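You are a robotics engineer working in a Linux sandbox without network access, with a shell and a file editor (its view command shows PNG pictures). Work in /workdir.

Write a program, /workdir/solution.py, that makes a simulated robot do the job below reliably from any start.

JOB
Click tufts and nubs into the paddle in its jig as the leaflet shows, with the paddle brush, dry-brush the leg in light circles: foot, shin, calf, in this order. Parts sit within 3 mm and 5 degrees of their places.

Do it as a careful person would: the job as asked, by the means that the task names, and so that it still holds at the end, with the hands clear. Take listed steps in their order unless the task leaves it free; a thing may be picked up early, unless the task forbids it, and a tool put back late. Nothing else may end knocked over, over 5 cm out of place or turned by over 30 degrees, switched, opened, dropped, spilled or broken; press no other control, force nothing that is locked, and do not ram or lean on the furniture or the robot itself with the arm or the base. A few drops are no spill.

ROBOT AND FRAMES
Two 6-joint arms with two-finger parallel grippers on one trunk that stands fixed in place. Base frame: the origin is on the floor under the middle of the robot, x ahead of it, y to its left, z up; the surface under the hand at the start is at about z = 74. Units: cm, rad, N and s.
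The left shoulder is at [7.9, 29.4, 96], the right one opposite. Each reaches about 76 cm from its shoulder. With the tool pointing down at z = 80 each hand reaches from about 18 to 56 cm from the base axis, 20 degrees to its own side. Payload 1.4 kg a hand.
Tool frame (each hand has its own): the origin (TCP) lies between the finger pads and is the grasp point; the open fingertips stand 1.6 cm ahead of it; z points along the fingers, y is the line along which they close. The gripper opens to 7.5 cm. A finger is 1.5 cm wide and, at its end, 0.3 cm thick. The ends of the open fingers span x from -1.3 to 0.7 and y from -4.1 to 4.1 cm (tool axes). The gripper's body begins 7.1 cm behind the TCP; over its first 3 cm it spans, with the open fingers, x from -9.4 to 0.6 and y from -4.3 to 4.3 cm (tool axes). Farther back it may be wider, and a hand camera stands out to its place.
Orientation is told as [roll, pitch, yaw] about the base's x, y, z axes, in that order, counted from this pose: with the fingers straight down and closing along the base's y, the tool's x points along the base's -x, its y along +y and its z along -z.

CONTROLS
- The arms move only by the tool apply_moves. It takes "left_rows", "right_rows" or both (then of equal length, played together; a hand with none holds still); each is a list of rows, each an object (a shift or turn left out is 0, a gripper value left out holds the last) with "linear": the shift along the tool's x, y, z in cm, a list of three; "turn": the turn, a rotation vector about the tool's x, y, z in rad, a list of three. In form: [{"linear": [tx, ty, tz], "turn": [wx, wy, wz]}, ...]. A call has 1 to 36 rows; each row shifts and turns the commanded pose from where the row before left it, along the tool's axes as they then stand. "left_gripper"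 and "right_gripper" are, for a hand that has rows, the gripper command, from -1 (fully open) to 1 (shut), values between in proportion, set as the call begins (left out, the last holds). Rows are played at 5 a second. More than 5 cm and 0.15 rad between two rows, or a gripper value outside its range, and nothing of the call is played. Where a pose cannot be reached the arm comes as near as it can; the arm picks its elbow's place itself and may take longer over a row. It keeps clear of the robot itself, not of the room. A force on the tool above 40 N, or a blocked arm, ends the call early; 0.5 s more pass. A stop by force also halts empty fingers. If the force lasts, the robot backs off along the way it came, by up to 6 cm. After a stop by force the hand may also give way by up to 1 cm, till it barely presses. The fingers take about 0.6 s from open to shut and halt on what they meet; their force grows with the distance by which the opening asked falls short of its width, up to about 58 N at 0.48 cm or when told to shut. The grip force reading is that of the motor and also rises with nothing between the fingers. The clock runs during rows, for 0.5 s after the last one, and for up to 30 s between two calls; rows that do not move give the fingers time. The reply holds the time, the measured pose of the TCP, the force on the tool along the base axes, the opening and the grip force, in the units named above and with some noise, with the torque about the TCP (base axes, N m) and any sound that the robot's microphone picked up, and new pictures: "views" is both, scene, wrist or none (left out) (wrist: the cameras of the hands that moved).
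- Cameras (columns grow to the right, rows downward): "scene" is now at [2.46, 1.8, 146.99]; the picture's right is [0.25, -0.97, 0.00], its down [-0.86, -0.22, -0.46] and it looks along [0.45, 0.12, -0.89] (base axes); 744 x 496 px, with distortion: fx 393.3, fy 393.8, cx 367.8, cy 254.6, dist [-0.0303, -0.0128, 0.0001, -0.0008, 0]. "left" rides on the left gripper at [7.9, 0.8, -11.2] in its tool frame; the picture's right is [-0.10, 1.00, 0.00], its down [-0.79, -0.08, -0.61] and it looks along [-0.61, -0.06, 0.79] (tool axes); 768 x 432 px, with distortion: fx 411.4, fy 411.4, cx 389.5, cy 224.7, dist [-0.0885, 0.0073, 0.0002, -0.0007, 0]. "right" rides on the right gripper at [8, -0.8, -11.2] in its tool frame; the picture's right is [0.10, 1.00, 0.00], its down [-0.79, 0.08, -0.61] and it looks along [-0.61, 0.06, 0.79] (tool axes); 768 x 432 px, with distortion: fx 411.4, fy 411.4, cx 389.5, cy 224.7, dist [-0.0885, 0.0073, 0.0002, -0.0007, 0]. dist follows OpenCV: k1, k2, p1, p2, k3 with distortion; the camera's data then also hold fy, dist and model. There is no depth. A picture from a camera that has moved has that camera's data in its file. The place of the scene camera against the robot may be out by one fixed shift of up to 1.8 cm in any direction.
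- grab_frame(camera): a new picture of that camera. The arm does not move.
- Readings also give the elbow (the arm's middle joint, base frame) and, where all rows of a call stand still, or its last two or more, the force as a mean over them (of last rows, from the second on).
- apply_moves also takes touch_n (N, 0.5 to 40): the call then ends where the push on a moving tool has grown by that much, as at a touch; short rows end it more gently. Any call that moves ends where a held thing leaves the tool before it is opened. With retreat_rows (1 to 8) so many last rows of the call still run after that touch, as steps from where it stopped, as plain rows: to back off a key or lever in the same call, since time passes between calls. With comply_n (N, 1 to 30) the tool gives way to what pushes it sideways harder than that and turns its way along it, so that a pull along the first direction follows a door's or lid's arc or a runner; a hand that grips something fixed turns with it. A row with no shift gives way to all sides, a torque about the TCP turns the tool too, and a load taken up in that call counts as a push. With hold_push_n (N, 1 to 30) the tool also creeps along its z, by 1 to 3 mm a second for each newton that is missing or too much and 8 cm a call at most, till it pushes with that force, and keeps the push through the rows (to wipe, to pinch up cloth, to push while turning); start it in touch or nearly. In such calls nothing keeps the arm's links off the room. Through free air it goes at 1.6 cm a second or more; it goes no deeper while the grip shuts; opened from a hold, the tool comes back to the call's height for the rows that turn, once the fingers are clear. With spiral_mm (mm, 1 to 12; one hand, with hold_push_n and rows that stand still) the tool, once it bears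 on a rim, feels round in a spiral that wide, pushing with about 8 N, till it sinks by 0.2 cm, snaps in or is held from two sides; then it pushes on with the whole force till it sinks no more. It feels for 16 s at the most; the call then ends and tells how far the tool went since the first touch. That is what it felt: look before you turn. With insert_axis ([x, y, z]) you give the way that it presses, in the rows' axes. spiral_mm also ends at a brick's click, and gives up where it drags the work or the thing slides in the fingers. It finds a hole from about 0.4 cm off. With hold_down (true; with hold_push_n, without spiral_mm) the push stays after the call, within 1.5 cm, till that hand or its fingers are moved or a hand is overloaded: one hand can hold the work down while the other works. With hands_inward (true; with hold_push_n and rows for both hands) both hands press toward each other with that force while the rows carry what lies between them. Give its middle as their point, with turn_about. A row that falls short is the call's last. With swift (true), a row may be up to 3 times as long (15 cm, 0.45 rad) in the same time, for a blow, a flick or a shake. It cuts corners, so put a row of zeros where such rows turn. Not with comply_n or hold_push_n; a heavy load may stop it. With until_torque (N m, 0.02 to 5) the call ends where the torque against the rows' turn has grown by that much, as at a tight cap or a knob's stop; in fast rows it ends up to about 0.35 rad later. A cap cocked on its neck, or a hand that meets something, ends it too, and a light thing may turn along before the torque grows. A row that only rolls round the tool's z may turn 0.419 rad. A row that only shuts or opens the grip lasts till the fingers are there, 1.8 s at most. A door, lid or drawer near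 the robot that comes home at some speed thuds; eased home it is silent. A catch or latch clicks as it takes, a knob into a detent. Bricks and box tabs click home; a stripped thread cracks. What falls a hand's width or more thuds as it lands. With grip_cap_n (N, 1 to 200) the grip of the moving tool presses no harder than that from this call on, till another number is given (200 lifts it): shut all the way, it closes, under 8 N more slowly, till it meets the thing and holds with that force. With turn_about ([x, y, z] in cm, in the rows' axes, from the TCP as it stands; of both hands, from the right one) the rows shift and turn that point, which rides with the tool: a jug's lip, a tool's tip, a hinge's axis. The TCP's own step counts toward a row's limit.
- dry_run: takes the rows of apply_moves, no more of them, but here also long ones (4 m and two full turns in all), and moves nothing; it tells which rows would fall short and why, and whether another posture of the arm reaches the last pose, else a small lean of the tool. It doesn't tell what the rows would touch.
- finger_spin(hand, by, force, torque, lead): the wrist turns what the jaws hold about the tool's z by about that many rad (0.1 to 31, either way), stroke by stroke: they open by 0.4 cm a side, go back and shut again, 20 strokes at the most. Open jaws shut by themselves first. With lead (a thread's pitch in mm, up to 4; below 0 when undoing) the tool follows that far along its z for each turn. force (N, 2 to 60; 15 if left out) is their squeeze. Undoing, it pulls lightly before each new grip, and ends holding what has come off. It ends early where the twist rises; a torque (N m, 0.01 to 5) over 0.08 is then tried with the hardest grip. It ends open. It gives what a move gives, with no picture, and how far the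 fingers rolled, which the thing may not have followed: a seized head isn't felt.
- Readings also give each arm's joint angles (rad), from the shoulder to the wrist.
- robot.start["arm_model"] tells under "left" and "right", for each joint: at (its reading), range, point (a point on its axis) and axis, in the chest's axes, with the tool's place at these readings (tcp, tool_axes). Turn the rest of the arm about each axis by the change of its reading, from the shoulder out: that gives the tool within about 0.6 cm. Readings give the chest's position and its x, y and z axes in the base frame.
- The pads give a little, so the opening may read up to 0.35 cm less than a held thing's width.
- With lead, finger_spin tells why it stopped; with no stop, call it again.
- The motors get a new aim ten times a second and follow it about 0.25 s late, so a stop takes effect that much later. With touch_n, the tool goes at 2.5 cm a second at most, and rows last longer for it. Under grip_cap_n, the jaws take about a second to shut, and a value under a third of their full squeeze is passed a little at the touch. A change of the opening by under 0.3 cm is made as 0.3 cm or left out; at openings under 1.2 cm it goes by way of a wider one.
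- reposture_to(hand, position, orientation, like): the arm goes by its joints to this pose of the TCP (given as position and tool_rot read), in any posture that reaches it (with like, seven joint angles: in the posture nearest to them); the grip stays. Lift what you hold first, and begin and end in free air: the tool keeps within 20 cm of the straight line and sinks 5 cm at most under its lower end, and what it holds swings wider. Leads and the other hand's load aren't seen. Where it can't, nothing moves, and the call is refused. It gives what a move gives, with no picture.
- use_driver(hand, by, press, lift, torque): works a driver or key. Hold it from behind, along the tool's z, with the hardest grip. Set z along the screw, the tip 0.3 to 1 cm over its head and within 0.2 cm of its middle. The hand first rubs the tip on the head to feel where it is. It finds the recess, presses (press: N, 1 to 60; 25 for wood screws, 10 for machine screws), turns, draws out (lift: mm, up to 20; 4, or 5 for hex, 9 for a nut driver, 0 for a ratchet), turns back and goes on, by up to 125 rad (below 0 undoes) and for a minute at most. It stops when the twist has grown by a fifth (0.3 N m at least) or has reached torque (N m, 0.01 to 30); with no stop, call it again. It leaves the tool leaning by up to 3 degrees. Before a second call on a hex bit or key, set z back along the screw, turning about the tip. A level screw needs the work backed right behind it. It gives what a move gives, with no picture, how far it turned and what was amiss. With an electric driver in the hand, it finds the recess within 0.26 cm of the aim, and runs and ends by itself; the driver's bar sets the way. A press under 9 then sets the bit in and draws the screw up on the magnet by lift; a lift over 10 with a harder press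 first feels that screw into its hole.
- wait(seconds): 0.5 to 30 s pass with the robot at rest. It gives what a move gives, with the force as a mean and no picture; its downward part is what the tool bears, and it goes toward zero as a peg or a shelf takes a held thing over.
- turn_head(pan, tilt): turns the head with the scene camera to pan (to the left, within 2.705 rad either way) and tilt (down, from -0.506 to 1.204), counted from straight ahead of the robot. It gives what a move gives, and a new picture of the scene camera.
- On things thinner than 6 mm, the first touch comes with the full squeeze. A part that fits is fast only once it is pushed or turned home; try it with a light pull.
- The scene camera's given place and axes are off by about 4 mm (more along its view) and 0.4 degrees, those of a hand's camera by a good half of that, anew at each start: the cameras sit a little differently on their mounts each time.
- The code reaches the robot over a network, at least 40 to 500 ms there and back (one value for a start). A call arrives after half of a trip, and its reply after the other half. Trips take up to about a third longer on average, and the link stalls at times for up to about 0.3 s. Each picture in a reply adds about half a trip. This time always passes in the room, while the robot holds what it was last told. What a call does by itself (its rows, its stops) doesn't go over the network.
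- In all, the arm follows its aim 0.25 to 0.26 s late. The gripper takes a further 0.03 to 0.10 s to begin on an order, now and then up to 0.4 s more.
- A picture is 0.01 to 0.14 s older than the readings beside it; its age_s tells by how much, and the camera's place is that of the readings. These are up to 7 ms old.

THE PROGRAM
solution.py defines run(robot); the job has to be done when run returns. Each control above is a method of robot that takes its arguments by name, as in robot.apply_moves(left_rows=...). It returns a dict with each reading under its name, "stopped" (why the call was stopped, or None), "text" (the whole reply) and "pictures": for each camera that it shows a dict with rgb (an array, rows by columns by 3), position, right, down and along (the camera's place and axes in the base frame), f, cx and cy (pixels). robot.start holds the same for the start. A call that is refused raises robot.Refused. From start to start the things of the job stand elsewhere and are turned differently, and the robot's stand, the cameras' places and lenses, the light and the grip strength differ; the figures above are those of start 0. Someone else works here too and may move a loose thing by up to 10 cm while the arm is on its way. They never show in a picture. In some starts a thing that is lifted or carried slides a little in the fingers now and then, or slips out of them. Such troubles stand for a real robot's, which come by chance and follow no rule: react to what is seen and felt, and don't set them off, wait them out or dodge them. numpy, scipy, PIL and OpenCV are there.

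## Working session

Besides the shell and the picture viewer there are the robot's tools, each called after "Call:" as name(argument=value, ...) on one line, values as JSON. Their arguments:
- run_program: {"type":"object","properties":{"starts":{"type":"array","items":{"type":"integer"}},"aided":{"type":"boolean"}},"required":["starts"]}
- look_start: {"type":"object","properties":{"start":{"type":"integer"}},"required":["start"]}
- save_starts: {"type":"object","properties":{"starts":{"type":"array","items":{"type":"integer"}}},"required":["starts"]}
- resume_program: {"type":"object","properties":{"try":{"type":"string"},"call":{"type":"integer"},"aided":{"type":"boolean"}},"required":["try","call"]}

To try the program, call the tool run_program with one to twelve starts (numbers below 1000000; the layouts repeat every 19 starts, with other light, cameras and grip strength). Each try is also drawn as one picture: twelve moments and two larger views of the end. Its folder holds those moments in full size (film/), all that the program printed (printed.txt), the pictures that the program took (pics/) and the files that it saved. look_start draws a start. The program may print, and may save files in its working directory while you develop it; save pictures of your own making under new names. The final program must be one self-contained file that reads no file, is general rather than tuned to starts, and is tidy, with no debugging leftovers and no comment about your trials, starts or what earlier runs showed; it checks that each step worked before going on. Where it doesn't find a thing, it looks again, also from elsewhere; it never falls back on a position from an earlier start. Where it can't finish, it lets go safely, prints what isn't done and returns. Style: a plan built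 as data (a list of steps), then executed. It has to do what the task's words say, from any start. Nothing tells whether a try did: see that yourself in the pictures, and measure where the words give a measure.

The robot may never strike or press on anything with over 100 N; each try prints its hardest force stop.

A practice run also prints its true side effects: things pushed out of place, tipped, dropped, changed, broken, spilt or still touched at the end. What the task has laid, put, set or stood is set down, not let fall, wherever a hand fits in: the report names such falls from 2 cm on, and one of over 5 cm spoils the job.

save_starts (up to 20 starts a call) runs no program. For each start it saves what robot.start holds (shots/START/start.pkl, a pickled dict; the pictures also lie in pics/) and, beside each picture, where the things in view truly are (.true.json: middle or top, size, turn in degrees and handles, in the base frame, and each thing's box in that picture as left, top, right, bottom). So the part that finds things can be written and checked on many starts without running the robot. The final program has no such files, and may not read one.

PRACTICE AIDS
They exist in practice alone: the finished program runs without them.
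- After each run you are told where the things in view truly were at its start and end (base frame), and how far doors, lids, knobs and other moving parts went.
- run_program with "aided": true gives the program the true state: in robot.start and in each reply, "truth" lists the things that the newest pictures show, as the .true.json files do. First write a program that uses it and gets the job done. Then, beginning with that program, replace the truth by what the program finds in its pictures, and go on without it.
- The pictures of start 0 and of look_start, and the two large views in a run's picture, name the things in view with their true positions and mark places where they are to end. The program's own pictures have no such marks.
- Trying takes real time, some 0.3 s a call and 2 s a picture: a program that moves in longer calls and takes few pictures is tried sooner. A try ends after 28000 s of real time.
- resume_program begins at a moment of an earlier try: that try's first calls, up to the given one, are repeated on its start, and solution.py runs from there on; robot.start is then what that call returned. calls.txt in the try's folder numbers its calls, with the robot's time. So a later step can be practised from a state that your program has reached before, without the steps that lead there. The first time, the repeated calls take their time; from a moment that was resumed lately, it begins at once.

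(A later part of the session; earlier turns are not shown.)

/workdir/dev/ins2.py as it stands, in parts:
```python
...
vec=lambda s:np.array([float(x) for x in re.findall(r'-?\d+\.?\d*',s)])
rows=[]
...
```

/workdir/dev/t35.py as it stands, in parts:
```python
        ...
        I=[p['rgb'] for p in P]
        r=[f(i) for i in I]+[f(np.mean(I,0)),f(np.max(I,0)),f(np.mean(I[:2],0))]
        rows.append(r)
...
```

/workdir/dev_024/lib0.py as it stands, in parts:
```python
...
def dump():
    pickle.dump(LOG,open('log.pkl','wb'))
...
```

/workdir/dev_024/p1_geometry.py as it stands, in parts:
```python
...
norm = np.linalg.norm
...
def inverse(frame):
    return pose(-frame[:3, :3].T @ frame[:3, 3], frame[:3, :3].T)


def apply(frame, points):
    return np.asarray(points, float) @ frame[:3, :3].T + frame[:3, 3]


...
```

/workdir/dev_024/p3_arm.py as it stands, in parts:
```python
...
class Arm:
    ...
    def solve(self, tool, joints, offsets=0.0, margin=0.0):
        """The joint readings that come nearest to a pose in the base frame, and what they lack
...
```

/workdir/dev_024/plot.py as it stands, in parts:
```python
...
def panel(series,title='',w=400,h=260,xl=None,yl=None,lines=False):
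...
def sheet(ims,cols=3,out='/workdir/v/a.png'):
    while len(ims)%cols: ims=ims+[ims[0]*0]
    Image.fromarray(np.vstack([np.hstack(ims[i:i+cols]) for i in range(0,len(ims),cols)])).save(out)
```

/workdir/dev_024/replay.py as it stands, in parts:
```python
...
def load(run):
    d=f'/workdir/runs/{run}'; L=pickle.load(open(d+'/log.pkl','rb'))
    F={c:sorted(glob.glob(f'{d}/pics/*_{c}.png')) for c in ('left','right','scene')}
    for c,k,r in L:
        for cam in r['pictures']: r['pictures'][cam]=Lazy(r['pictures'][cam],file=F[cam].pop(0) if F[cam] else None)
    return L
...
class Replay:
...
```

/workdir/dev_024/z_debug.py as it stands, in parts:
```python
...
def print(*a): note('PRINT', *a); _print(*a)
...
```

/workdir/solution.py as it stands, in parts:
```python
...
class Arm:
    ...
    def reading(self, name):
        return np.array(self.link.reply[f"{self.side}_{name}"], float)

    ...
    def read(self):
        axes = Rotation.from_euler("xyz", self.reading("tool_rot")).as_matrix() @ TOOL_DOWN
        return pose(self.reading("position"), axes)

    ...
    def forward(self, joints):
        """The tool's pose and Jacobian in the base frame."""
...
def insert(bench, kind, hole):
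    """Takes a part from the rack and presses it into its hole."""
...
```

```bash
cd /workdir; cat > dev/an20.py <<'EOF'
"""collect nudges by replaying run 024"""
import sys; sys.path.insert(0,'dev')
from replay import *
import os
from multiprocessing import Pool
def one(run):
    G={}; exec(compile(open(f'runs/{run}/solution.py').read(),'s','exec'),G); A=G['Arm']; D=[]; old=A.nudge
    def st(a):
        J=a.forward(a.joints)[1]
        return dict(q=a.joints.copy(),aim=a.aim.copy(),trail=a.trail.copy(),tau=np.r_[a.reading('ft_force'),100*a.reading('torque')]@J,F=a.reading('ft_force'),frame=a.frame,J=a.forward(a.joints+a.offsets)[1],pad=G['_B'][0].paddle.frame,slack=a.slack.copy())
    def nudge(a,goal,point=G['FINGERTIP'],pace=.15):
        d=dict(run=run,call=R.i+1,side=a.side,pre=st(a),goal=goal,point=point,who=sys._getframe(1).f_code.co_name,pace=pace); D.append(d); return old(a,goal,point,pace)
    A.nudge=nudge
    oc=G['must_look']
    def ml(b,a):
        oc(b,a)
        if D and D[-1]['call']==R.i: D[-1]['post']=st(a)
    G['must_look']=ml
    def stop(*a): raise Stop
    G['take_brush']=stop; G['_print']=lambda *a:0
    R=Replay(load(run),9999)
    try: G['run'](R)
    except Stop: pass
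    return [d for d in D if 'post' in d]
if __name__=='__main__':
    import cv2; cv2.setNumThreads(1)
    runs=[f'024_start{s}' for s in (112,114,115,116,117,118,119,120,121,122,123)]
    pickle.dump(sum(Pool(2).map(one,runs),[]),open('dev/nudges.pkl','wb'))
EOF
time OMP_NUM_THREADS=1 OPENBLAS_NUM_THREADS=1 python3 dev/an20.py; cat dev/plot.py
```

```text
import cv2, numpy as np
from PIL import Image
COL=[(220,0,0),(0,0,220),(0,150,0),(0,0,0),(200,120,0),(160,0,160),(0,160,160),(128,128,128)]
def panel(series,title='',w=400,h=260,xl=None,yl=None,lines=False):
    im=np.full((h,w,3),255,np.uint8); X=np.hstack([s[0] for s in series]); Y=np.hstack([s[1] for s in series])
    xl=xl or (X.min(),X.max()+1e-9); yl=yl or (Y.min(),Y.max()+1e-9)
    px=lambda x:(35+(np.asarray(x)-xl[0])/(xl[1]-xl[0])*(w-45)).astype(int); py=lambda y:(h-20-(np.asarray(y)-yl[0])/(yl[1]-yl[0])*(h-35)).astype(int)
    for x in np.linspace(*xl,5): cv2.line(im,(int(px(x)),15),(int(px(x)),h-20),(225,)*3); cv2.putText(im,'%.3g'%x,(int(px(x))-14,h-5),0,.35,(0,0,0))
    for y in np.linspace(*yl,5): cv2.line(im,(35,int(py(y))),(w-10,int(py(y))),(225,)*3); cv2.putText(im,'%.3g'%y,(1,int(py(y))+4),0,.35,(0,0,0))
    for s,c in zip(series,COL*9):
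        P=np.c_[px(s[0]),py(s[1])]
        if lines and len(P): cv2.polylines(im,[P.astype(np.int32)],False,c)
        for p in P: cv2.circle(im,tuple(p.tolist()),2,c,-1)
    cv2.putText(im,title,(40,11),0,.4,(0,0,0)); return im
def sheet(ims,cols=3,out='/workdir/v/a.png'):
    while len(ims)%cols: ims=ims+[ims[0]*0]
    Image.fromarray(np.vstack([np.hstack(ims[i:i+cols]) for i in range(0,len(ims),cols)])).save(out)
real	1m50.018s
user	3m26.285s
sys	0m1.143s
```

```bash
cd /workdir; cat > dev/an21.py <<'EOF'
import sys,pickle,glob; sys.path.insert(0,'dev')
exec(open('dev/p1_geometry.py').read()); from plot import *
np.set_printoptions(precision=3,suppress=True,linewidth=160)
D=pickle.load(open('dev/nudges.pkl','rb'))
R=[]
for d in D:
    a,b=d['pre'],d['post']; p=d['point']
    h=a['J'][:2,0]; h=h/norm(h)*(1 if a['J'][5,0]>0 else -1); B=np.array([[h[1],-h[0],0],[h[0],h[1],0],[0,0,1]])  # radial, tangential, up
    want=B@(apply(d['goal'],p)-apply(a['frame'],p)); got=apply(b['frame'],p)-apply(a['frame'],p)
    if d['who']=='lower': got=apply(a['pad']@inverse(b['pad'])@b['frame'],p)-apply(a['frame'],p)
    Jp=a['J'][:3]+np.cross(a['J'][3:].T,a['frame'][:3,:3]@p).T
    d.update(want=want,got=B@got,enc=B@Jp@(b['q']-a['q']),Jp=B@Jp,final=d['pace']<.1)
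F=[d for d in D if d['post']['F'][2]<4 and d['pre']['F'][2]<4]
for name,S in (('pick',[d for d in F if d['who']=='pick']),('lower big',[d for d in F if d['who']=='lower' and not d['final'] and d['want'][2]<-1]),('lower mid',[d for d in F if d['who']=='lower' and not d['final'] and -1<d['want'][2]<-.25]),('lower small',[d for d in F if d['who']=='lower' and not d['final'] and d['want'][2]>-.25]),('final',[d for d in D if d['final']])):
    E=np.array([d['got']-d['want'] for d in S]); H=np.array([d['got']-d['enc'] for d in S]); C=np.array([d['enc']-d['want'] for d in S])
    print(name,len(S),'err',E.mean(0),E.std(0),'hidden',H.mean(0),H.std(0),'enc',C.mean(0),C.std(0))
ims=[]
for j in range(4):
    ims.append(panel([([d['post']['trail'][j]*1e3 for d in F],[d['post']['tau'][j] for d in F])],'tau vs trail J%d'%j))
for j in range(4):
    ims.append(panel([([d['post']['tau'][j]-d['pre']['tau'][j] for d in F],[1e3*((d['post']['aim']-d['post']['q'])-(d['pre']['aim']-d['pre']['q']))[j] for d in F])],'dlag vs dtau J%d'%j))
for j in range(4):
    ims.append(panel([([1e3*(d['post']['trail'][j]-d['pre']['trail'][j]) for d in F],[1e3*((d['post']['aim']-d['post']['q'])-(d['pre']['aim']-d['pre']['q']))[j] for d in F])],'dlag vs dtrail J%d'%j))
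S=[d for d in F if d['who']=='lower' and not d['final'] and d['want'][2]>-1]; T=[d for d in D if d['final']]
for k in range(3): ims.append(panel([([d['want'][k] for d in U],[d['got'][k]-d['want'][k] for d in U]) for U in (S,T)],'err vs want %d'%k))
ims.append(panel([([d['got'][0]-d['want'][0] for d in U],[d['got'][1]-d['want'][1] for d in U]) for U in ([d for d in T if d['got'][2]-d['want'][2]>.65],[d for d in T if d['got'][2]-d['want'][2]<.65])],'final xy'))
sheet(ims,4)
print(np.array([d['Jp'] for d in T]).mean(0))
EOF
python3 dev/an21.py
```

```text
pick 233 err [-0.002  0.141 -0.03 ] [0.106 0.113 0.159] hidden [-0.037  0.087 -0.019] [0.045 0.123 0.063] enc [ 0.035  0.053 -0.011] [0.101 0.116 0.123]
lower big 123 err [ 0.037 -0.111 -0.002] [0.077 0.103 0.12 ] hidden [-0.036 -0.032  0.012] [0.03  0.1   0.031] enc [ 0.073 -0.079 -0.014] [0.079 0.101 0.119]
lower mid 154 err [-0.019 -0.047 -0.048] [0.099 0.075 0.155] hidden [-0.013 -0.038 -0.021] [0.042 0.103 0.07 ] enc [-0.006 -0.009 -0.027] [0.078 0.077 0.1  ]
lower small 120 err [ 0.023 -0.016  0.035] [0.134 0.063 0.218] hidden [0.009 0.003 0.021] [0.06  0.077 0.101] enc [ 0.015 -0.019  0.014] [0.119 0.063 0.144]
final 136 err [-0.025 -0.008  0.33 ] [0.069 0.028 0.139] hidden [-0.001  0.004  0.086] [0.066 0.051 0.06 ] enc [-0.025 -0.013  0.244] [0.086 0.054 0.126]
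[[  0.021 -17.055 -35.724 -27.211  -0.052   0.244]
 [-40.339  -0.034  -0.056  -0.04   17.479  -3.929]
 [  0.    -45.087 -27.188  -3.792  -0.031   0.006]]
```

View /workdir/v/a.png

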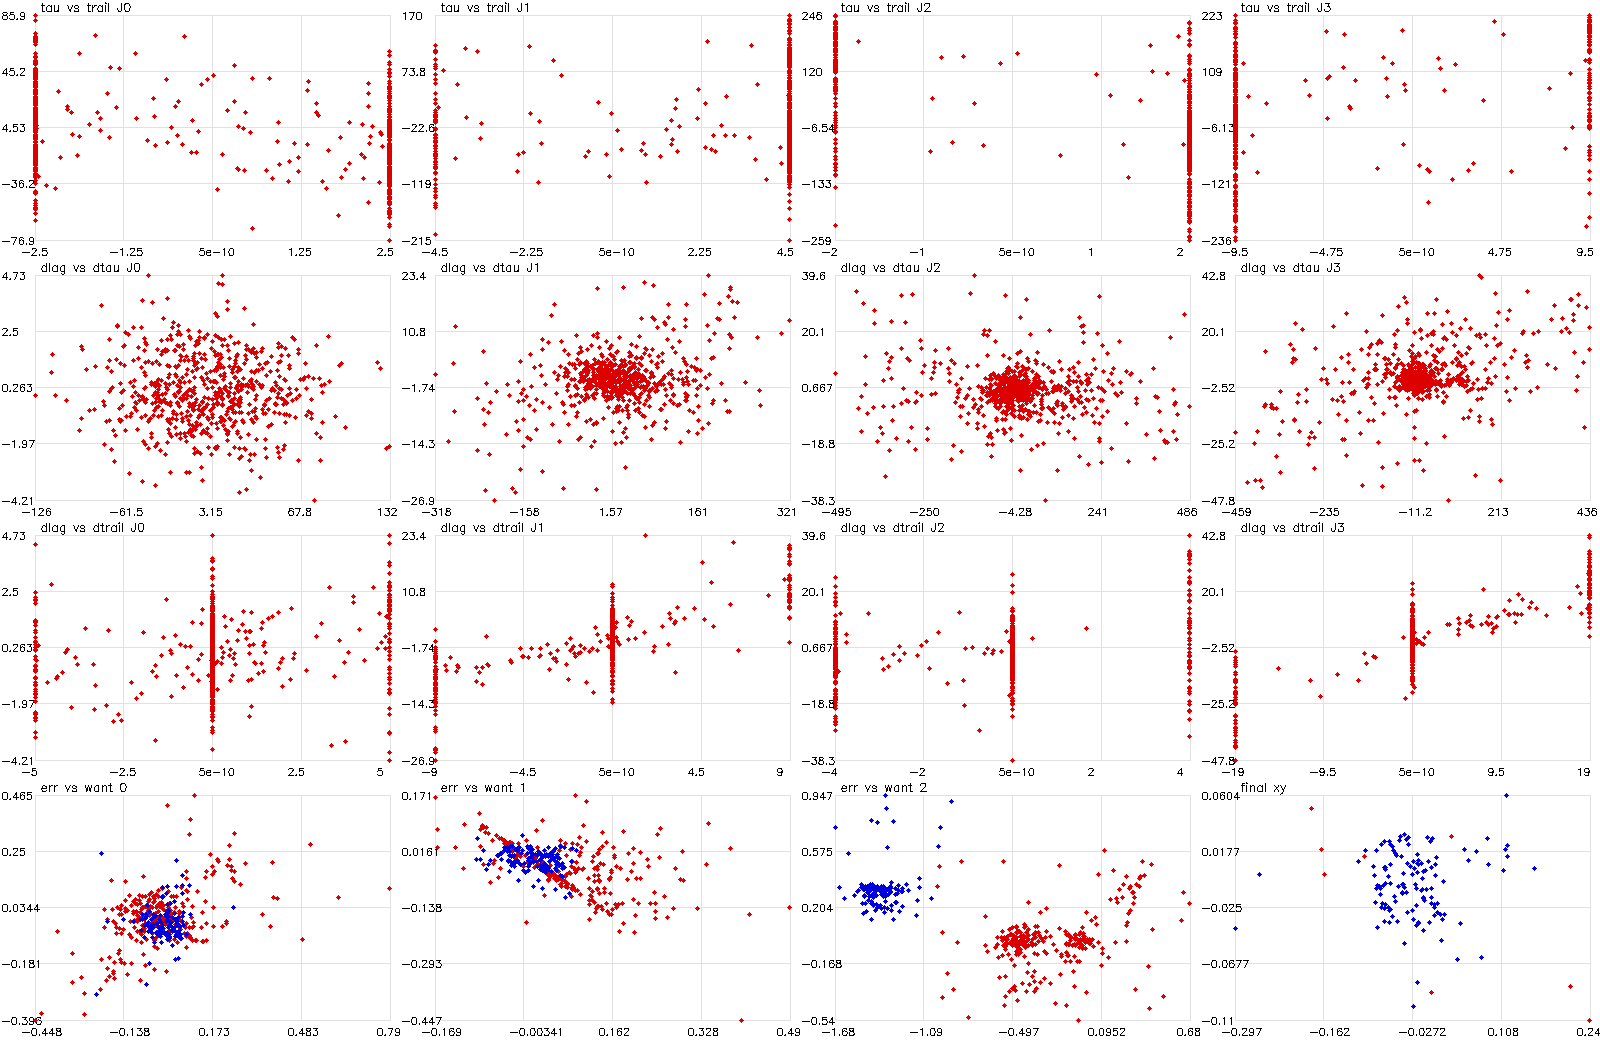

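```bash
cd /workdir; cat > dev/an22.py <<'EOF'
exec(open('dev/an21.py').read().split('for name,S')[0])
S=[d for d in F if d['want'][2]>-1 and not d['final']]
print(len(S))
for key in ('got','enc'):
    X=np.vstack([np.c_[d['Jp'][:,:4]*(d['post']['trail']-d['pre']['trail'])[:4],np.diag(d['want']),np.eye(3)] for d in S]); y=np.hstack([d[key]-d['want'] for d in S])
    k=np.linalg.lstsq(X,y,rcond=None)[0]; print(key,k,y.reshape(-1,3).std(0),(y-X@k).reshape(-1,3).std(0))
for run in sorted({(d['run'],d['side']) for d in S}):
    U=[d for d in S if (d['run'],d['side'])==run]
    if len(U)<12: continue
    X=np.vstack([d['Jp'][:,:4]*(d['post']['trail']-d['pre']['trail'])[:4] for d in U]); y=np.hstack([d['got']-d['want'] for d in U])
    k=np.linalg.solve(X.T@X+.003*np.eye(4),X.T@y); print(run,len(U),k,y.reshape(-1,3).std(0),(y-X@k).reshape(-1,3).std(0))
# no reversal cases
for name,U in (('norev',[d for d in S if np.abs(d['post']['trail']-d['pre']['trail'])[1:4].max()<1e-4]),('rev',[d for d in S if np.abs(d['post']['trail']-d['pre']['trail'])[1:4].max()>1e-4])):
    E=np.array([d['got']-d['want'] for d in U]); print(name,len(U),E.mean(0),E.std(0))
for d in D:
    if d['final'] and (d['got'][2]-d['want'][2]>.55 or abs(d['got'][0]-d['want'][0])>.1): print(d['run'],d['call'],d['got']-d['want'],d['pre']['trail'][:4]*1e3,d['post']['trail'][:4]*1e3,d['pre']['F'])
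T=[d for d in D if d['final']]; print('final rev',sum(np.abs(d['post']['trail']-d['pre']['trail'])[1:4].max()>1e-4 for d in T))
EOF
python3 dev/an22.py
```

```text
394
got [-0.336 -0.386  0.451 -0.053  0.015 -0.281  0.009 -0.009 -0.005 -0.017] [0.124 0.094 0.194] [0.107 0.063 0.14 ]
enc [ 0.654 -0.102  0.412  0.018  0.053 -0.177  0.012  0.001  0.001 -0.013] [0.103 0.077 0.131] [0.099 0.052 0.116]
('024_start112', 'left') 28 [-0.65  -0.409  0.499  0.14 ] [0.082 0.112 0.138] [0.06  0.07  0.081]
('024_start112', 'right') 12 [-0.559 -0.188  1.225 -0.053] [0.125 0.083 0.298] [0.072 0.071 0.166]
('024_start114', 'left') 26 [-0.528 -0.726  0.181 -0.008] [0.09  0.09  0.184] [0.062 0.072 0.077]
('024_start115', 'left') 55 [-0.486 -0.408  0.581  0.112] [0.157 0.084 0.25 ] [0.141 0.071 0.188]
('024_start116', 'left') 50 [-0.487 -0.248  0.959 -0.162] [0.194 0.093 0.308] [0.124 0.085 0.198]
('024_start117', 'left') 37 [-0.375 -0.126 -0.198 -0.055] [0.108 0.082 0.105] [0.108 0.072 0.105]
('024_start118', 'left') 31 [-0.644 -0.417  0.323  0.095] [0.065 0.085 0.099] [0.07  0.05  0.079]
('024_start119', 'left') 23 [-0.62  -0.053 -0.325  0.053] [0.054 0.086 0.06 ] [0.052 0.064 0.055]
('024_start120', 'left') 30 [-0.675 -0.225 -0.261 -0.14 ] [0.072 0.094 0.107] [0.067 0.065 0.107]
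('024_start121', 'left') 27 [-0.577 -0.58   0.33  -0.038] [0.069 0.078 0.098] [0.057 0.057 0.067]
('024_start122', 'left') 28 [-0.732 -0.202 -0.181  0.05 ] [0.059 0.091 0.058] [0.058 0.072 0.051]
('024_start123', 'left') 25 [-0.483 -0.593 -0.109 -0.158] [0.093 0.088 0.091] [0.084 0.052 0.067]
('024_start123', 'right') 12 [-0.423 -0.069  1.31  -0.01 ] [0.216 0.113 0.312] [0.183 0.1   0.26 ]
norev 141 [ 0.001 -0.041 -0.03 ] [0.065 0.078 0.088]
rev 253 [-0.007  0.022 -0.028] [0.147 0.094 0.233]
024_start112 153 [ 0.214 -0.085  0.775] [ 2.5   -2.267  2.    -9.5  ] [ 2.5  4.5  2.  -9.5] [2.7 2.6 0.4]
024_start112 156 [-0.1    0.014  0.732] [ 2.5  4.5 -2.   9.5] [ 0.894  4.5    2.    -9.5  ] [-5.9 -6.6 -0.9]
024_start112 160 [-0.26   0.     0.597] [-2.5  4.5 -2.   9.5] [-2.5  4.5  2.  -9.5] [-5.7 -6.  -0.2]
024_start114 92 [0.111 0.003 0.179] [-0.151  4.5    2.    -9.5  ] [-1.921  4.5    2.    -9.5  ] [-0.8 -0.5  1.7]
024_start115 20 [-0.018  0.011  0.608] [ 1.931 -4.5    2.    -9.5  ] [ 2.5  4.5  2.  -9.5] [ 6.2 -0.9 -0.2]
024_start115 47 [0.117 0.022 0.207] [-2.5  4.5 -2.   9.5] [-2.5  4.5  2.  -9.5] [-5.4  1.  -0.4]
024_start115 63 [-0.162 -0.     0.731] [-2.5 -4.5  2.  -9.5] [-2.5  4.5  2.  -9.5] [ 6.7 -1.8 -0.5]
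024_start115 67 [0.115 0.019 0.324] [ 0.8  4.5 -2.   9.5] [ 1.82  4.5   2.   -9.5 ] [ 2.7 -1.2  0.2]
024_start115 123 [-0.18   0.05   0.781] [ 2.5    4.5   -2.     8.549] [ 2.5  4.5  2.  -9.5] [0.2 0.  0.3]
024_start116 68 [0.033 0.029 0.906] [-2.5 -4.5  2.  -9.5] [-1.493  4.5   -2.    -9.5  ] [ 6.5 -3.1 -0.3]
024_start116 89 [0.159 0.005 0.338] [-2.5  4.5  2.  -9.5] [-1.578  4.5    2.    -9.5  ] [ 0.  -1.4  2.2]
024_start116 103 [ 0.001 -0.09   0.858] [-2.5    4.5    2.    -3.658] [-2.5 -4.5  2.  -9.5] [-7.5  2.2 -0.4]
024_start116 108 [-0.166  0.019  0.765] [ 0.941  4.5   -2.     9.5  ] [ 2.5  4.5  2.  -9.5] [ 4.  -1.3 -0.2]
024_start116 116 [-0.297 -0.041  0.561] [-2.5  4.5 -2.   9.5] [-2.401 -4.5    2.    -9.5  ] [-1.7  1.3  0.1]
024_start117 93 [0.116 0.06  0.124] [-2.5    3.669 -2.    -4.559] [-2.167  4.5    2.    -9.5  ] [-3.8  0.6  0.1]
024_start118 56 [-0.11   0.01   0.337] [-2.5  4.5  2.  -9.5] [-2.5  4.5  2.  -9.5] [0.5 0.  2. ]
024_start120 105 [0.118 0.013 0.196] [-2.5    4.5   -2.    -1.363] [-2.5  4.5  2.  -9.5] [-2.3 -0.4  0.6]
024_start123 145 [ 0.243 -0.11   0.947] [-2.5  4.5 -2.   9.5] [ 0.992  4.5    2.    -9.5  ] [-5.4 -5.4 -0.1]
final rev 59
```

```bash
cd /workdir; cat > dev/an23.py <<'EOF'
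exec(open('dev/an21.py').read().split('for name,S')[0])
ims=[]
for d in D:
    d['s']=np.sign(d['pre']['trail'][0]*d['Jp'][1,0]); d['cmd']=d['Jp']@(d['post']['aim']-d['pre']['aim']); d['full']=abs(d['pre']['trail'][0])>.0024
G=[[d for d in F if d['who']==w and not d['final'] and d['want'][2]<-1 and d['full']] for w in('pick','lower')]
H=[[d for d in F if d['who']==w and not d['final'] and d['want'][2]>-1 and d['full']] for w in('pick','lower')]
for name,GG in(('first',G),('later',H)):
    ims.append(panel([([d['s']*d['cmd'][1] for d in U],[d['s']*(d['got']-d['cmd'])[1] for d in U]) for U in GG],name+' got-cmd vs cmd',500,330,(-.8,.8),(-.4,.4)))
    ims.append(panel([([d['s']*d['cmd'][1] for d in U],[d['s']*(d['enc']-d['cmd'])[1] for d in U]) for U in GG],name+' enc-cmd vs cmd',500,330,(-.8,.8),(-.4,.4)))
    ims.append(panel([([d['s']*d['want'][1] for d in U],[d['s']*(d['got']-d['want'])[1] for d in U]) for U in GG],name+' err vs want',500,330,(-.8,.8),(-.4,.4)))
for k in (0,2): ims.append(panel([([d['cmd'][0] for d in U],[(d['got']-d['cmd'])[k] for d in U]) for U in G],'first got-cmd %d vs radial cmd'%k,500,330,(-.8,.8),(-.4,.4)))
ims.append(panel([([abs(d['Jp'][1,0]) for d in U],[(d['got']-d['cmd'])[0] for d in U]) for U in G],'first radial err vs radius',500,330,None,(-.4,.4)))
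sheet(ims,3)
EOF
python3 dev/an23.py
```

```text
(no output)
```

View /workdir/v/a.png

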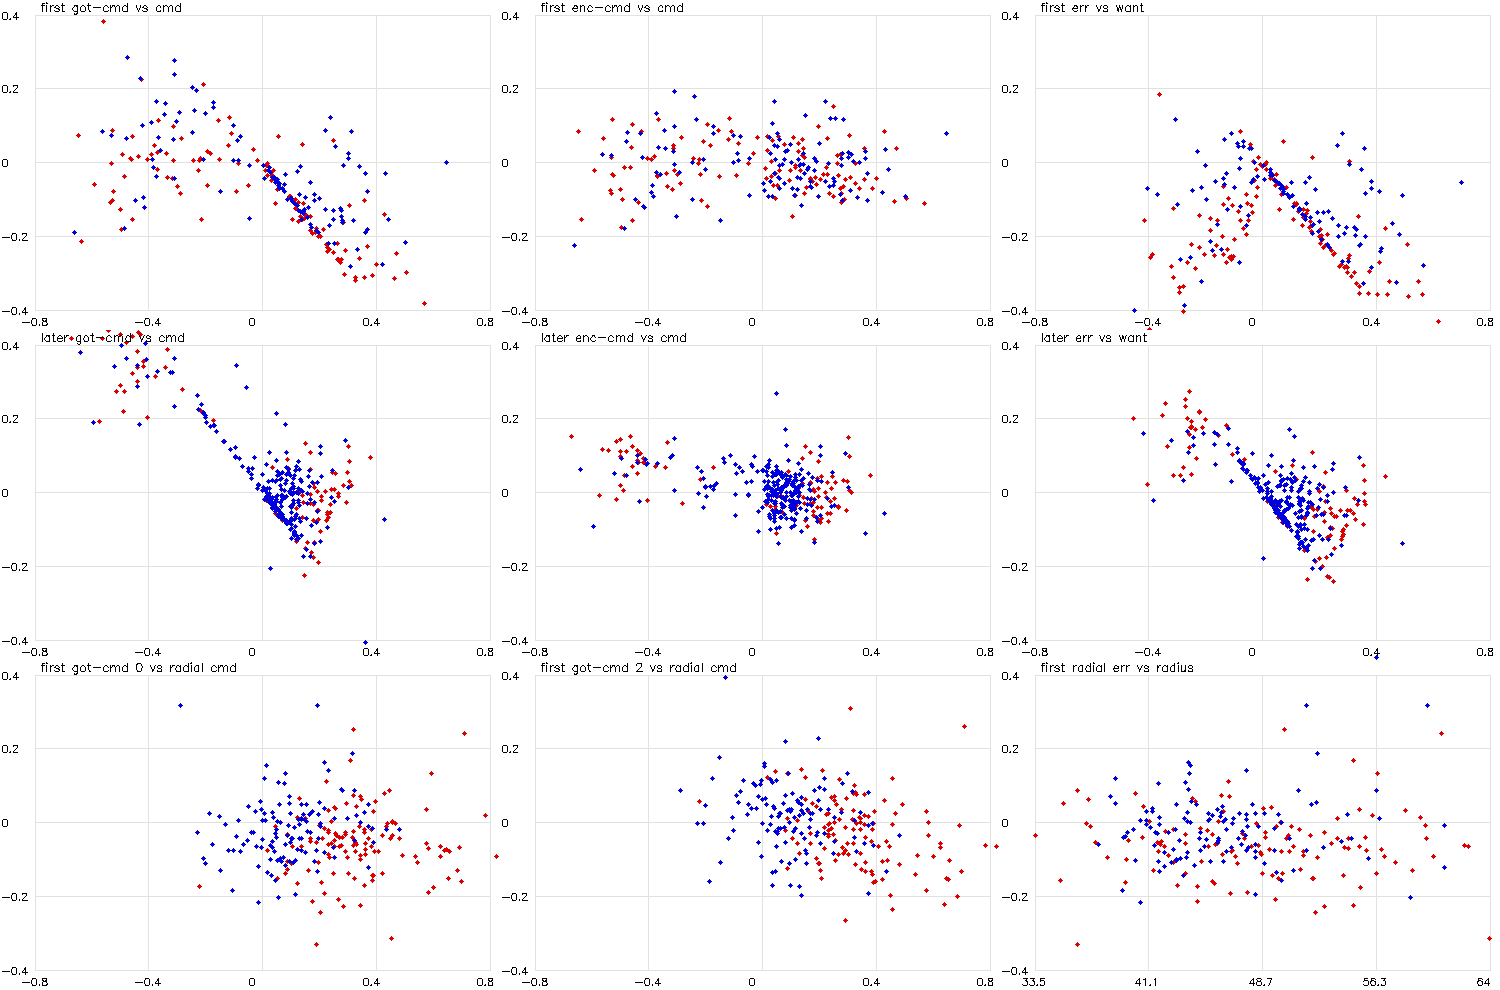

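```bash
cd /workdir
sed -e 's/            v=View({\*\*P\[0\],.rgb.:rgb}); fit=.*/            v=View({**P[0],"rgb":rgb}); fit=max((v.fit(finger_solids(arm.opening), raised(inverse(arm.eye),dz), leeway(0.17, 0.001), 12, backdrop="plate") for dz in (0,-.35,.35,-.7,.7)),key=lambda f:f.support)/' -e 's/+\[f(np.mean(I,0)),f(np.max(I,0)),f(np.mean(I\[:2\],0))\]/+[f(np.mean(I,0))]/' -e 's/>0.09/>0.05/' dev/t35.py > dev/t36.py; cat >> dev/t36.py <<'EOF'
for lo,hi in((0,.7),(.7,.8),(.8,.9),(.9,1.1)):
    m=(A[:,:3,0]>=lo)&(A[:,:3,0]<hi); print(lo,hi,m.sum(),np.abs(D[:,:3][m]).max(0))
EOF
python3 dev/t36.py
cat > dev/ins3.py <<'EOF'
exec(open('dev/ins2.py').read().split('        desc=')[0]+'''
        desc=[i for i,c in enumerate(calls) if c['m'] is not None and not c['p']]
        if not desc or '113' in d: continue
        P=[c['p'][0] for c in calls[:desc[0]] if c['p']]; S=np.array([vec(p[2]) for p in P])
        rows.append((P[0][0],d[5:],calls[0]['n'],np.linalg.norm(S[:,:3],axis=1).max(),np.linalg.norm(S.cumsum(0)[:,:3],axis=1).max(),min(float(p[1]) for p in P),float(P[0][1])))
''')
for k in('nub','pale','dark'):
    A=np.array([r[3:] for r in rows if r[0]==k]); print(k,len(A)); print(np.percentile(A,[0,5,50,90,97,100],axis=0).T)
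for r in rows:
    if r[4]>.09 or r[5]<.45: print(r[:3],np.array(r[3:]))
EOF
python3 dev/ins3.py 024
```

```text
122 r [ 0.90 -0.04  0.15 -0.17] [ 0.83 -0.04  0.14 -0.12] [ 0.89 -0.03  0.15 -0.16] [ 0.96 -0.04  0.16 -0.18]
78
min sup [ 0.61  0.79  0.77  0.92] mean [ 0.93  0.92  0.93  0.99]
[[-0.000 -0.001 -0.001]
 [ 0.000  0.000  0.004]
 [ 0.000 -0.001  0.003]
 [ 0.000  0.000  0.000]]
[[ 0.001  0.005  0.011]
 [ 0.001  0.005  0.011]
 [ 0.001  0.004  0.010]
 [ 0.000  0.000  0.000]]
[-0.005  0.016  0.040] [ 0.127  0.127  0.255]
0 0.7 2 [ 0.001  0.009  0.020]
0.7 0.8 5 [ 0.003  0.009  0.016]
0.8 0.9 56 [ 0.004  0.022  0.053]
0.9 1.1 171 [ 0.003  0.016  0.026]
nub 33
[[ 0.01  0.01  0.04  0.06  0.15  0.32]
 [ 0.02  0.02  0.06  0.08  0.13  0.32]
 [ 0.34  0.37  0.47  0.53  0.57  0.57]
 [ 0.34  0.37  0.47  0.56  0.57  0.60]]
pale 51
[[ 0.01  0.02  0.04  0.06  0.09  0.30]
 [ 0.02  0.02  0.04  0.08  0.11  0.31]
 [ 0.36  0.42  0.61  0.75  0.79  0.84]
 [ 0.51  0.54  0.72  0.83  0.86  0.88]]
dark 43
[[ 0.01  0.01  0.02  0.04  0.04  0.47]
 [ 0.02  0.02  0.04  0.05  0.06  1.69]
 [ 0.28  0.57  0.80  0.93  0.96  0.96]
 [ 0.41  0.64  0.89  0.96  0.97  0.98]]
('nub', '024_start114', 25) [ 0.02  0.04  0.42  0.42]
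('nub', '024_start114', 40) [ 0.03  0.04  0.40  0.40]
('nub', '024_start115', 29) [ 0.03  0.06  0.39  0.44]
('nub', '024_start115', 43) [ 0.32  0.32  0.40  0.40]
('pale', '024_start115', 58) [ 0.30  0.31  0.63  0.69]
('pale', '024_start115', 155) [ 0.05  0.12  0.36  0.54]
('nub', '024_start116', 29) [ 0.05  0.05  0.44  0.47]
('nub', '024_start117', 25) [ 0.06  0.06  0.42  0.42]
('nub', '024_start117', 37) [ 0.03  0.06  0.39  0.39]
('dark', '024_start117', 88) [ 0.47  1.69  0.28  0.42]
('nub', '024_start118', 40) [ 0.04  0.06  0.41  0.41]
('nub', '024_start119', 25) [ 0.04  0.06  0.42  0.42]
('nub', '024_start119', 36) [ 0.05  0.06  0.38  0.38]
('pale', '024_start119', 109) [ 0.05  0.06  0.40  0.66]
('pale', '024_start119', 121) [ 0.04  0.05  0.42  0.68]
('nub', '024_start120', 25) [ 0.04  0.06  0.42  0.42]
('nub', '024_start120', 38) [ 0.04  0.07  0.41  0.41]
('dark', '024_start120', 101) [ 0.03  0.06  0.41  0.41]
('pale', '024_start120', 127) [ 0.06  0.08  0.43  0.71]
('nub', '024_start121', 40) [ 0.05  0.07  0.44  0.44]
('nub', '024_start122', 26) [ 0.14  0.13  0.34  0.34]
('nub', '024_start122', 37) [ 0.08  0.08  0.41  0.41]
('pale', '024_start122', 126) [ 0.08  0.09  0.64  0.88]
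('nub', '024_start123', 37) [ 0.04  0.06  0.35  0.35]
```

```bash
cd /workdir; python3 dev/replay.py 5 3.2 320,110,440,250 024_start114:24,25 024_start115:42,43,57,58 024_start122:26,27 024_start120:100,101
```

```text
(no output)
```

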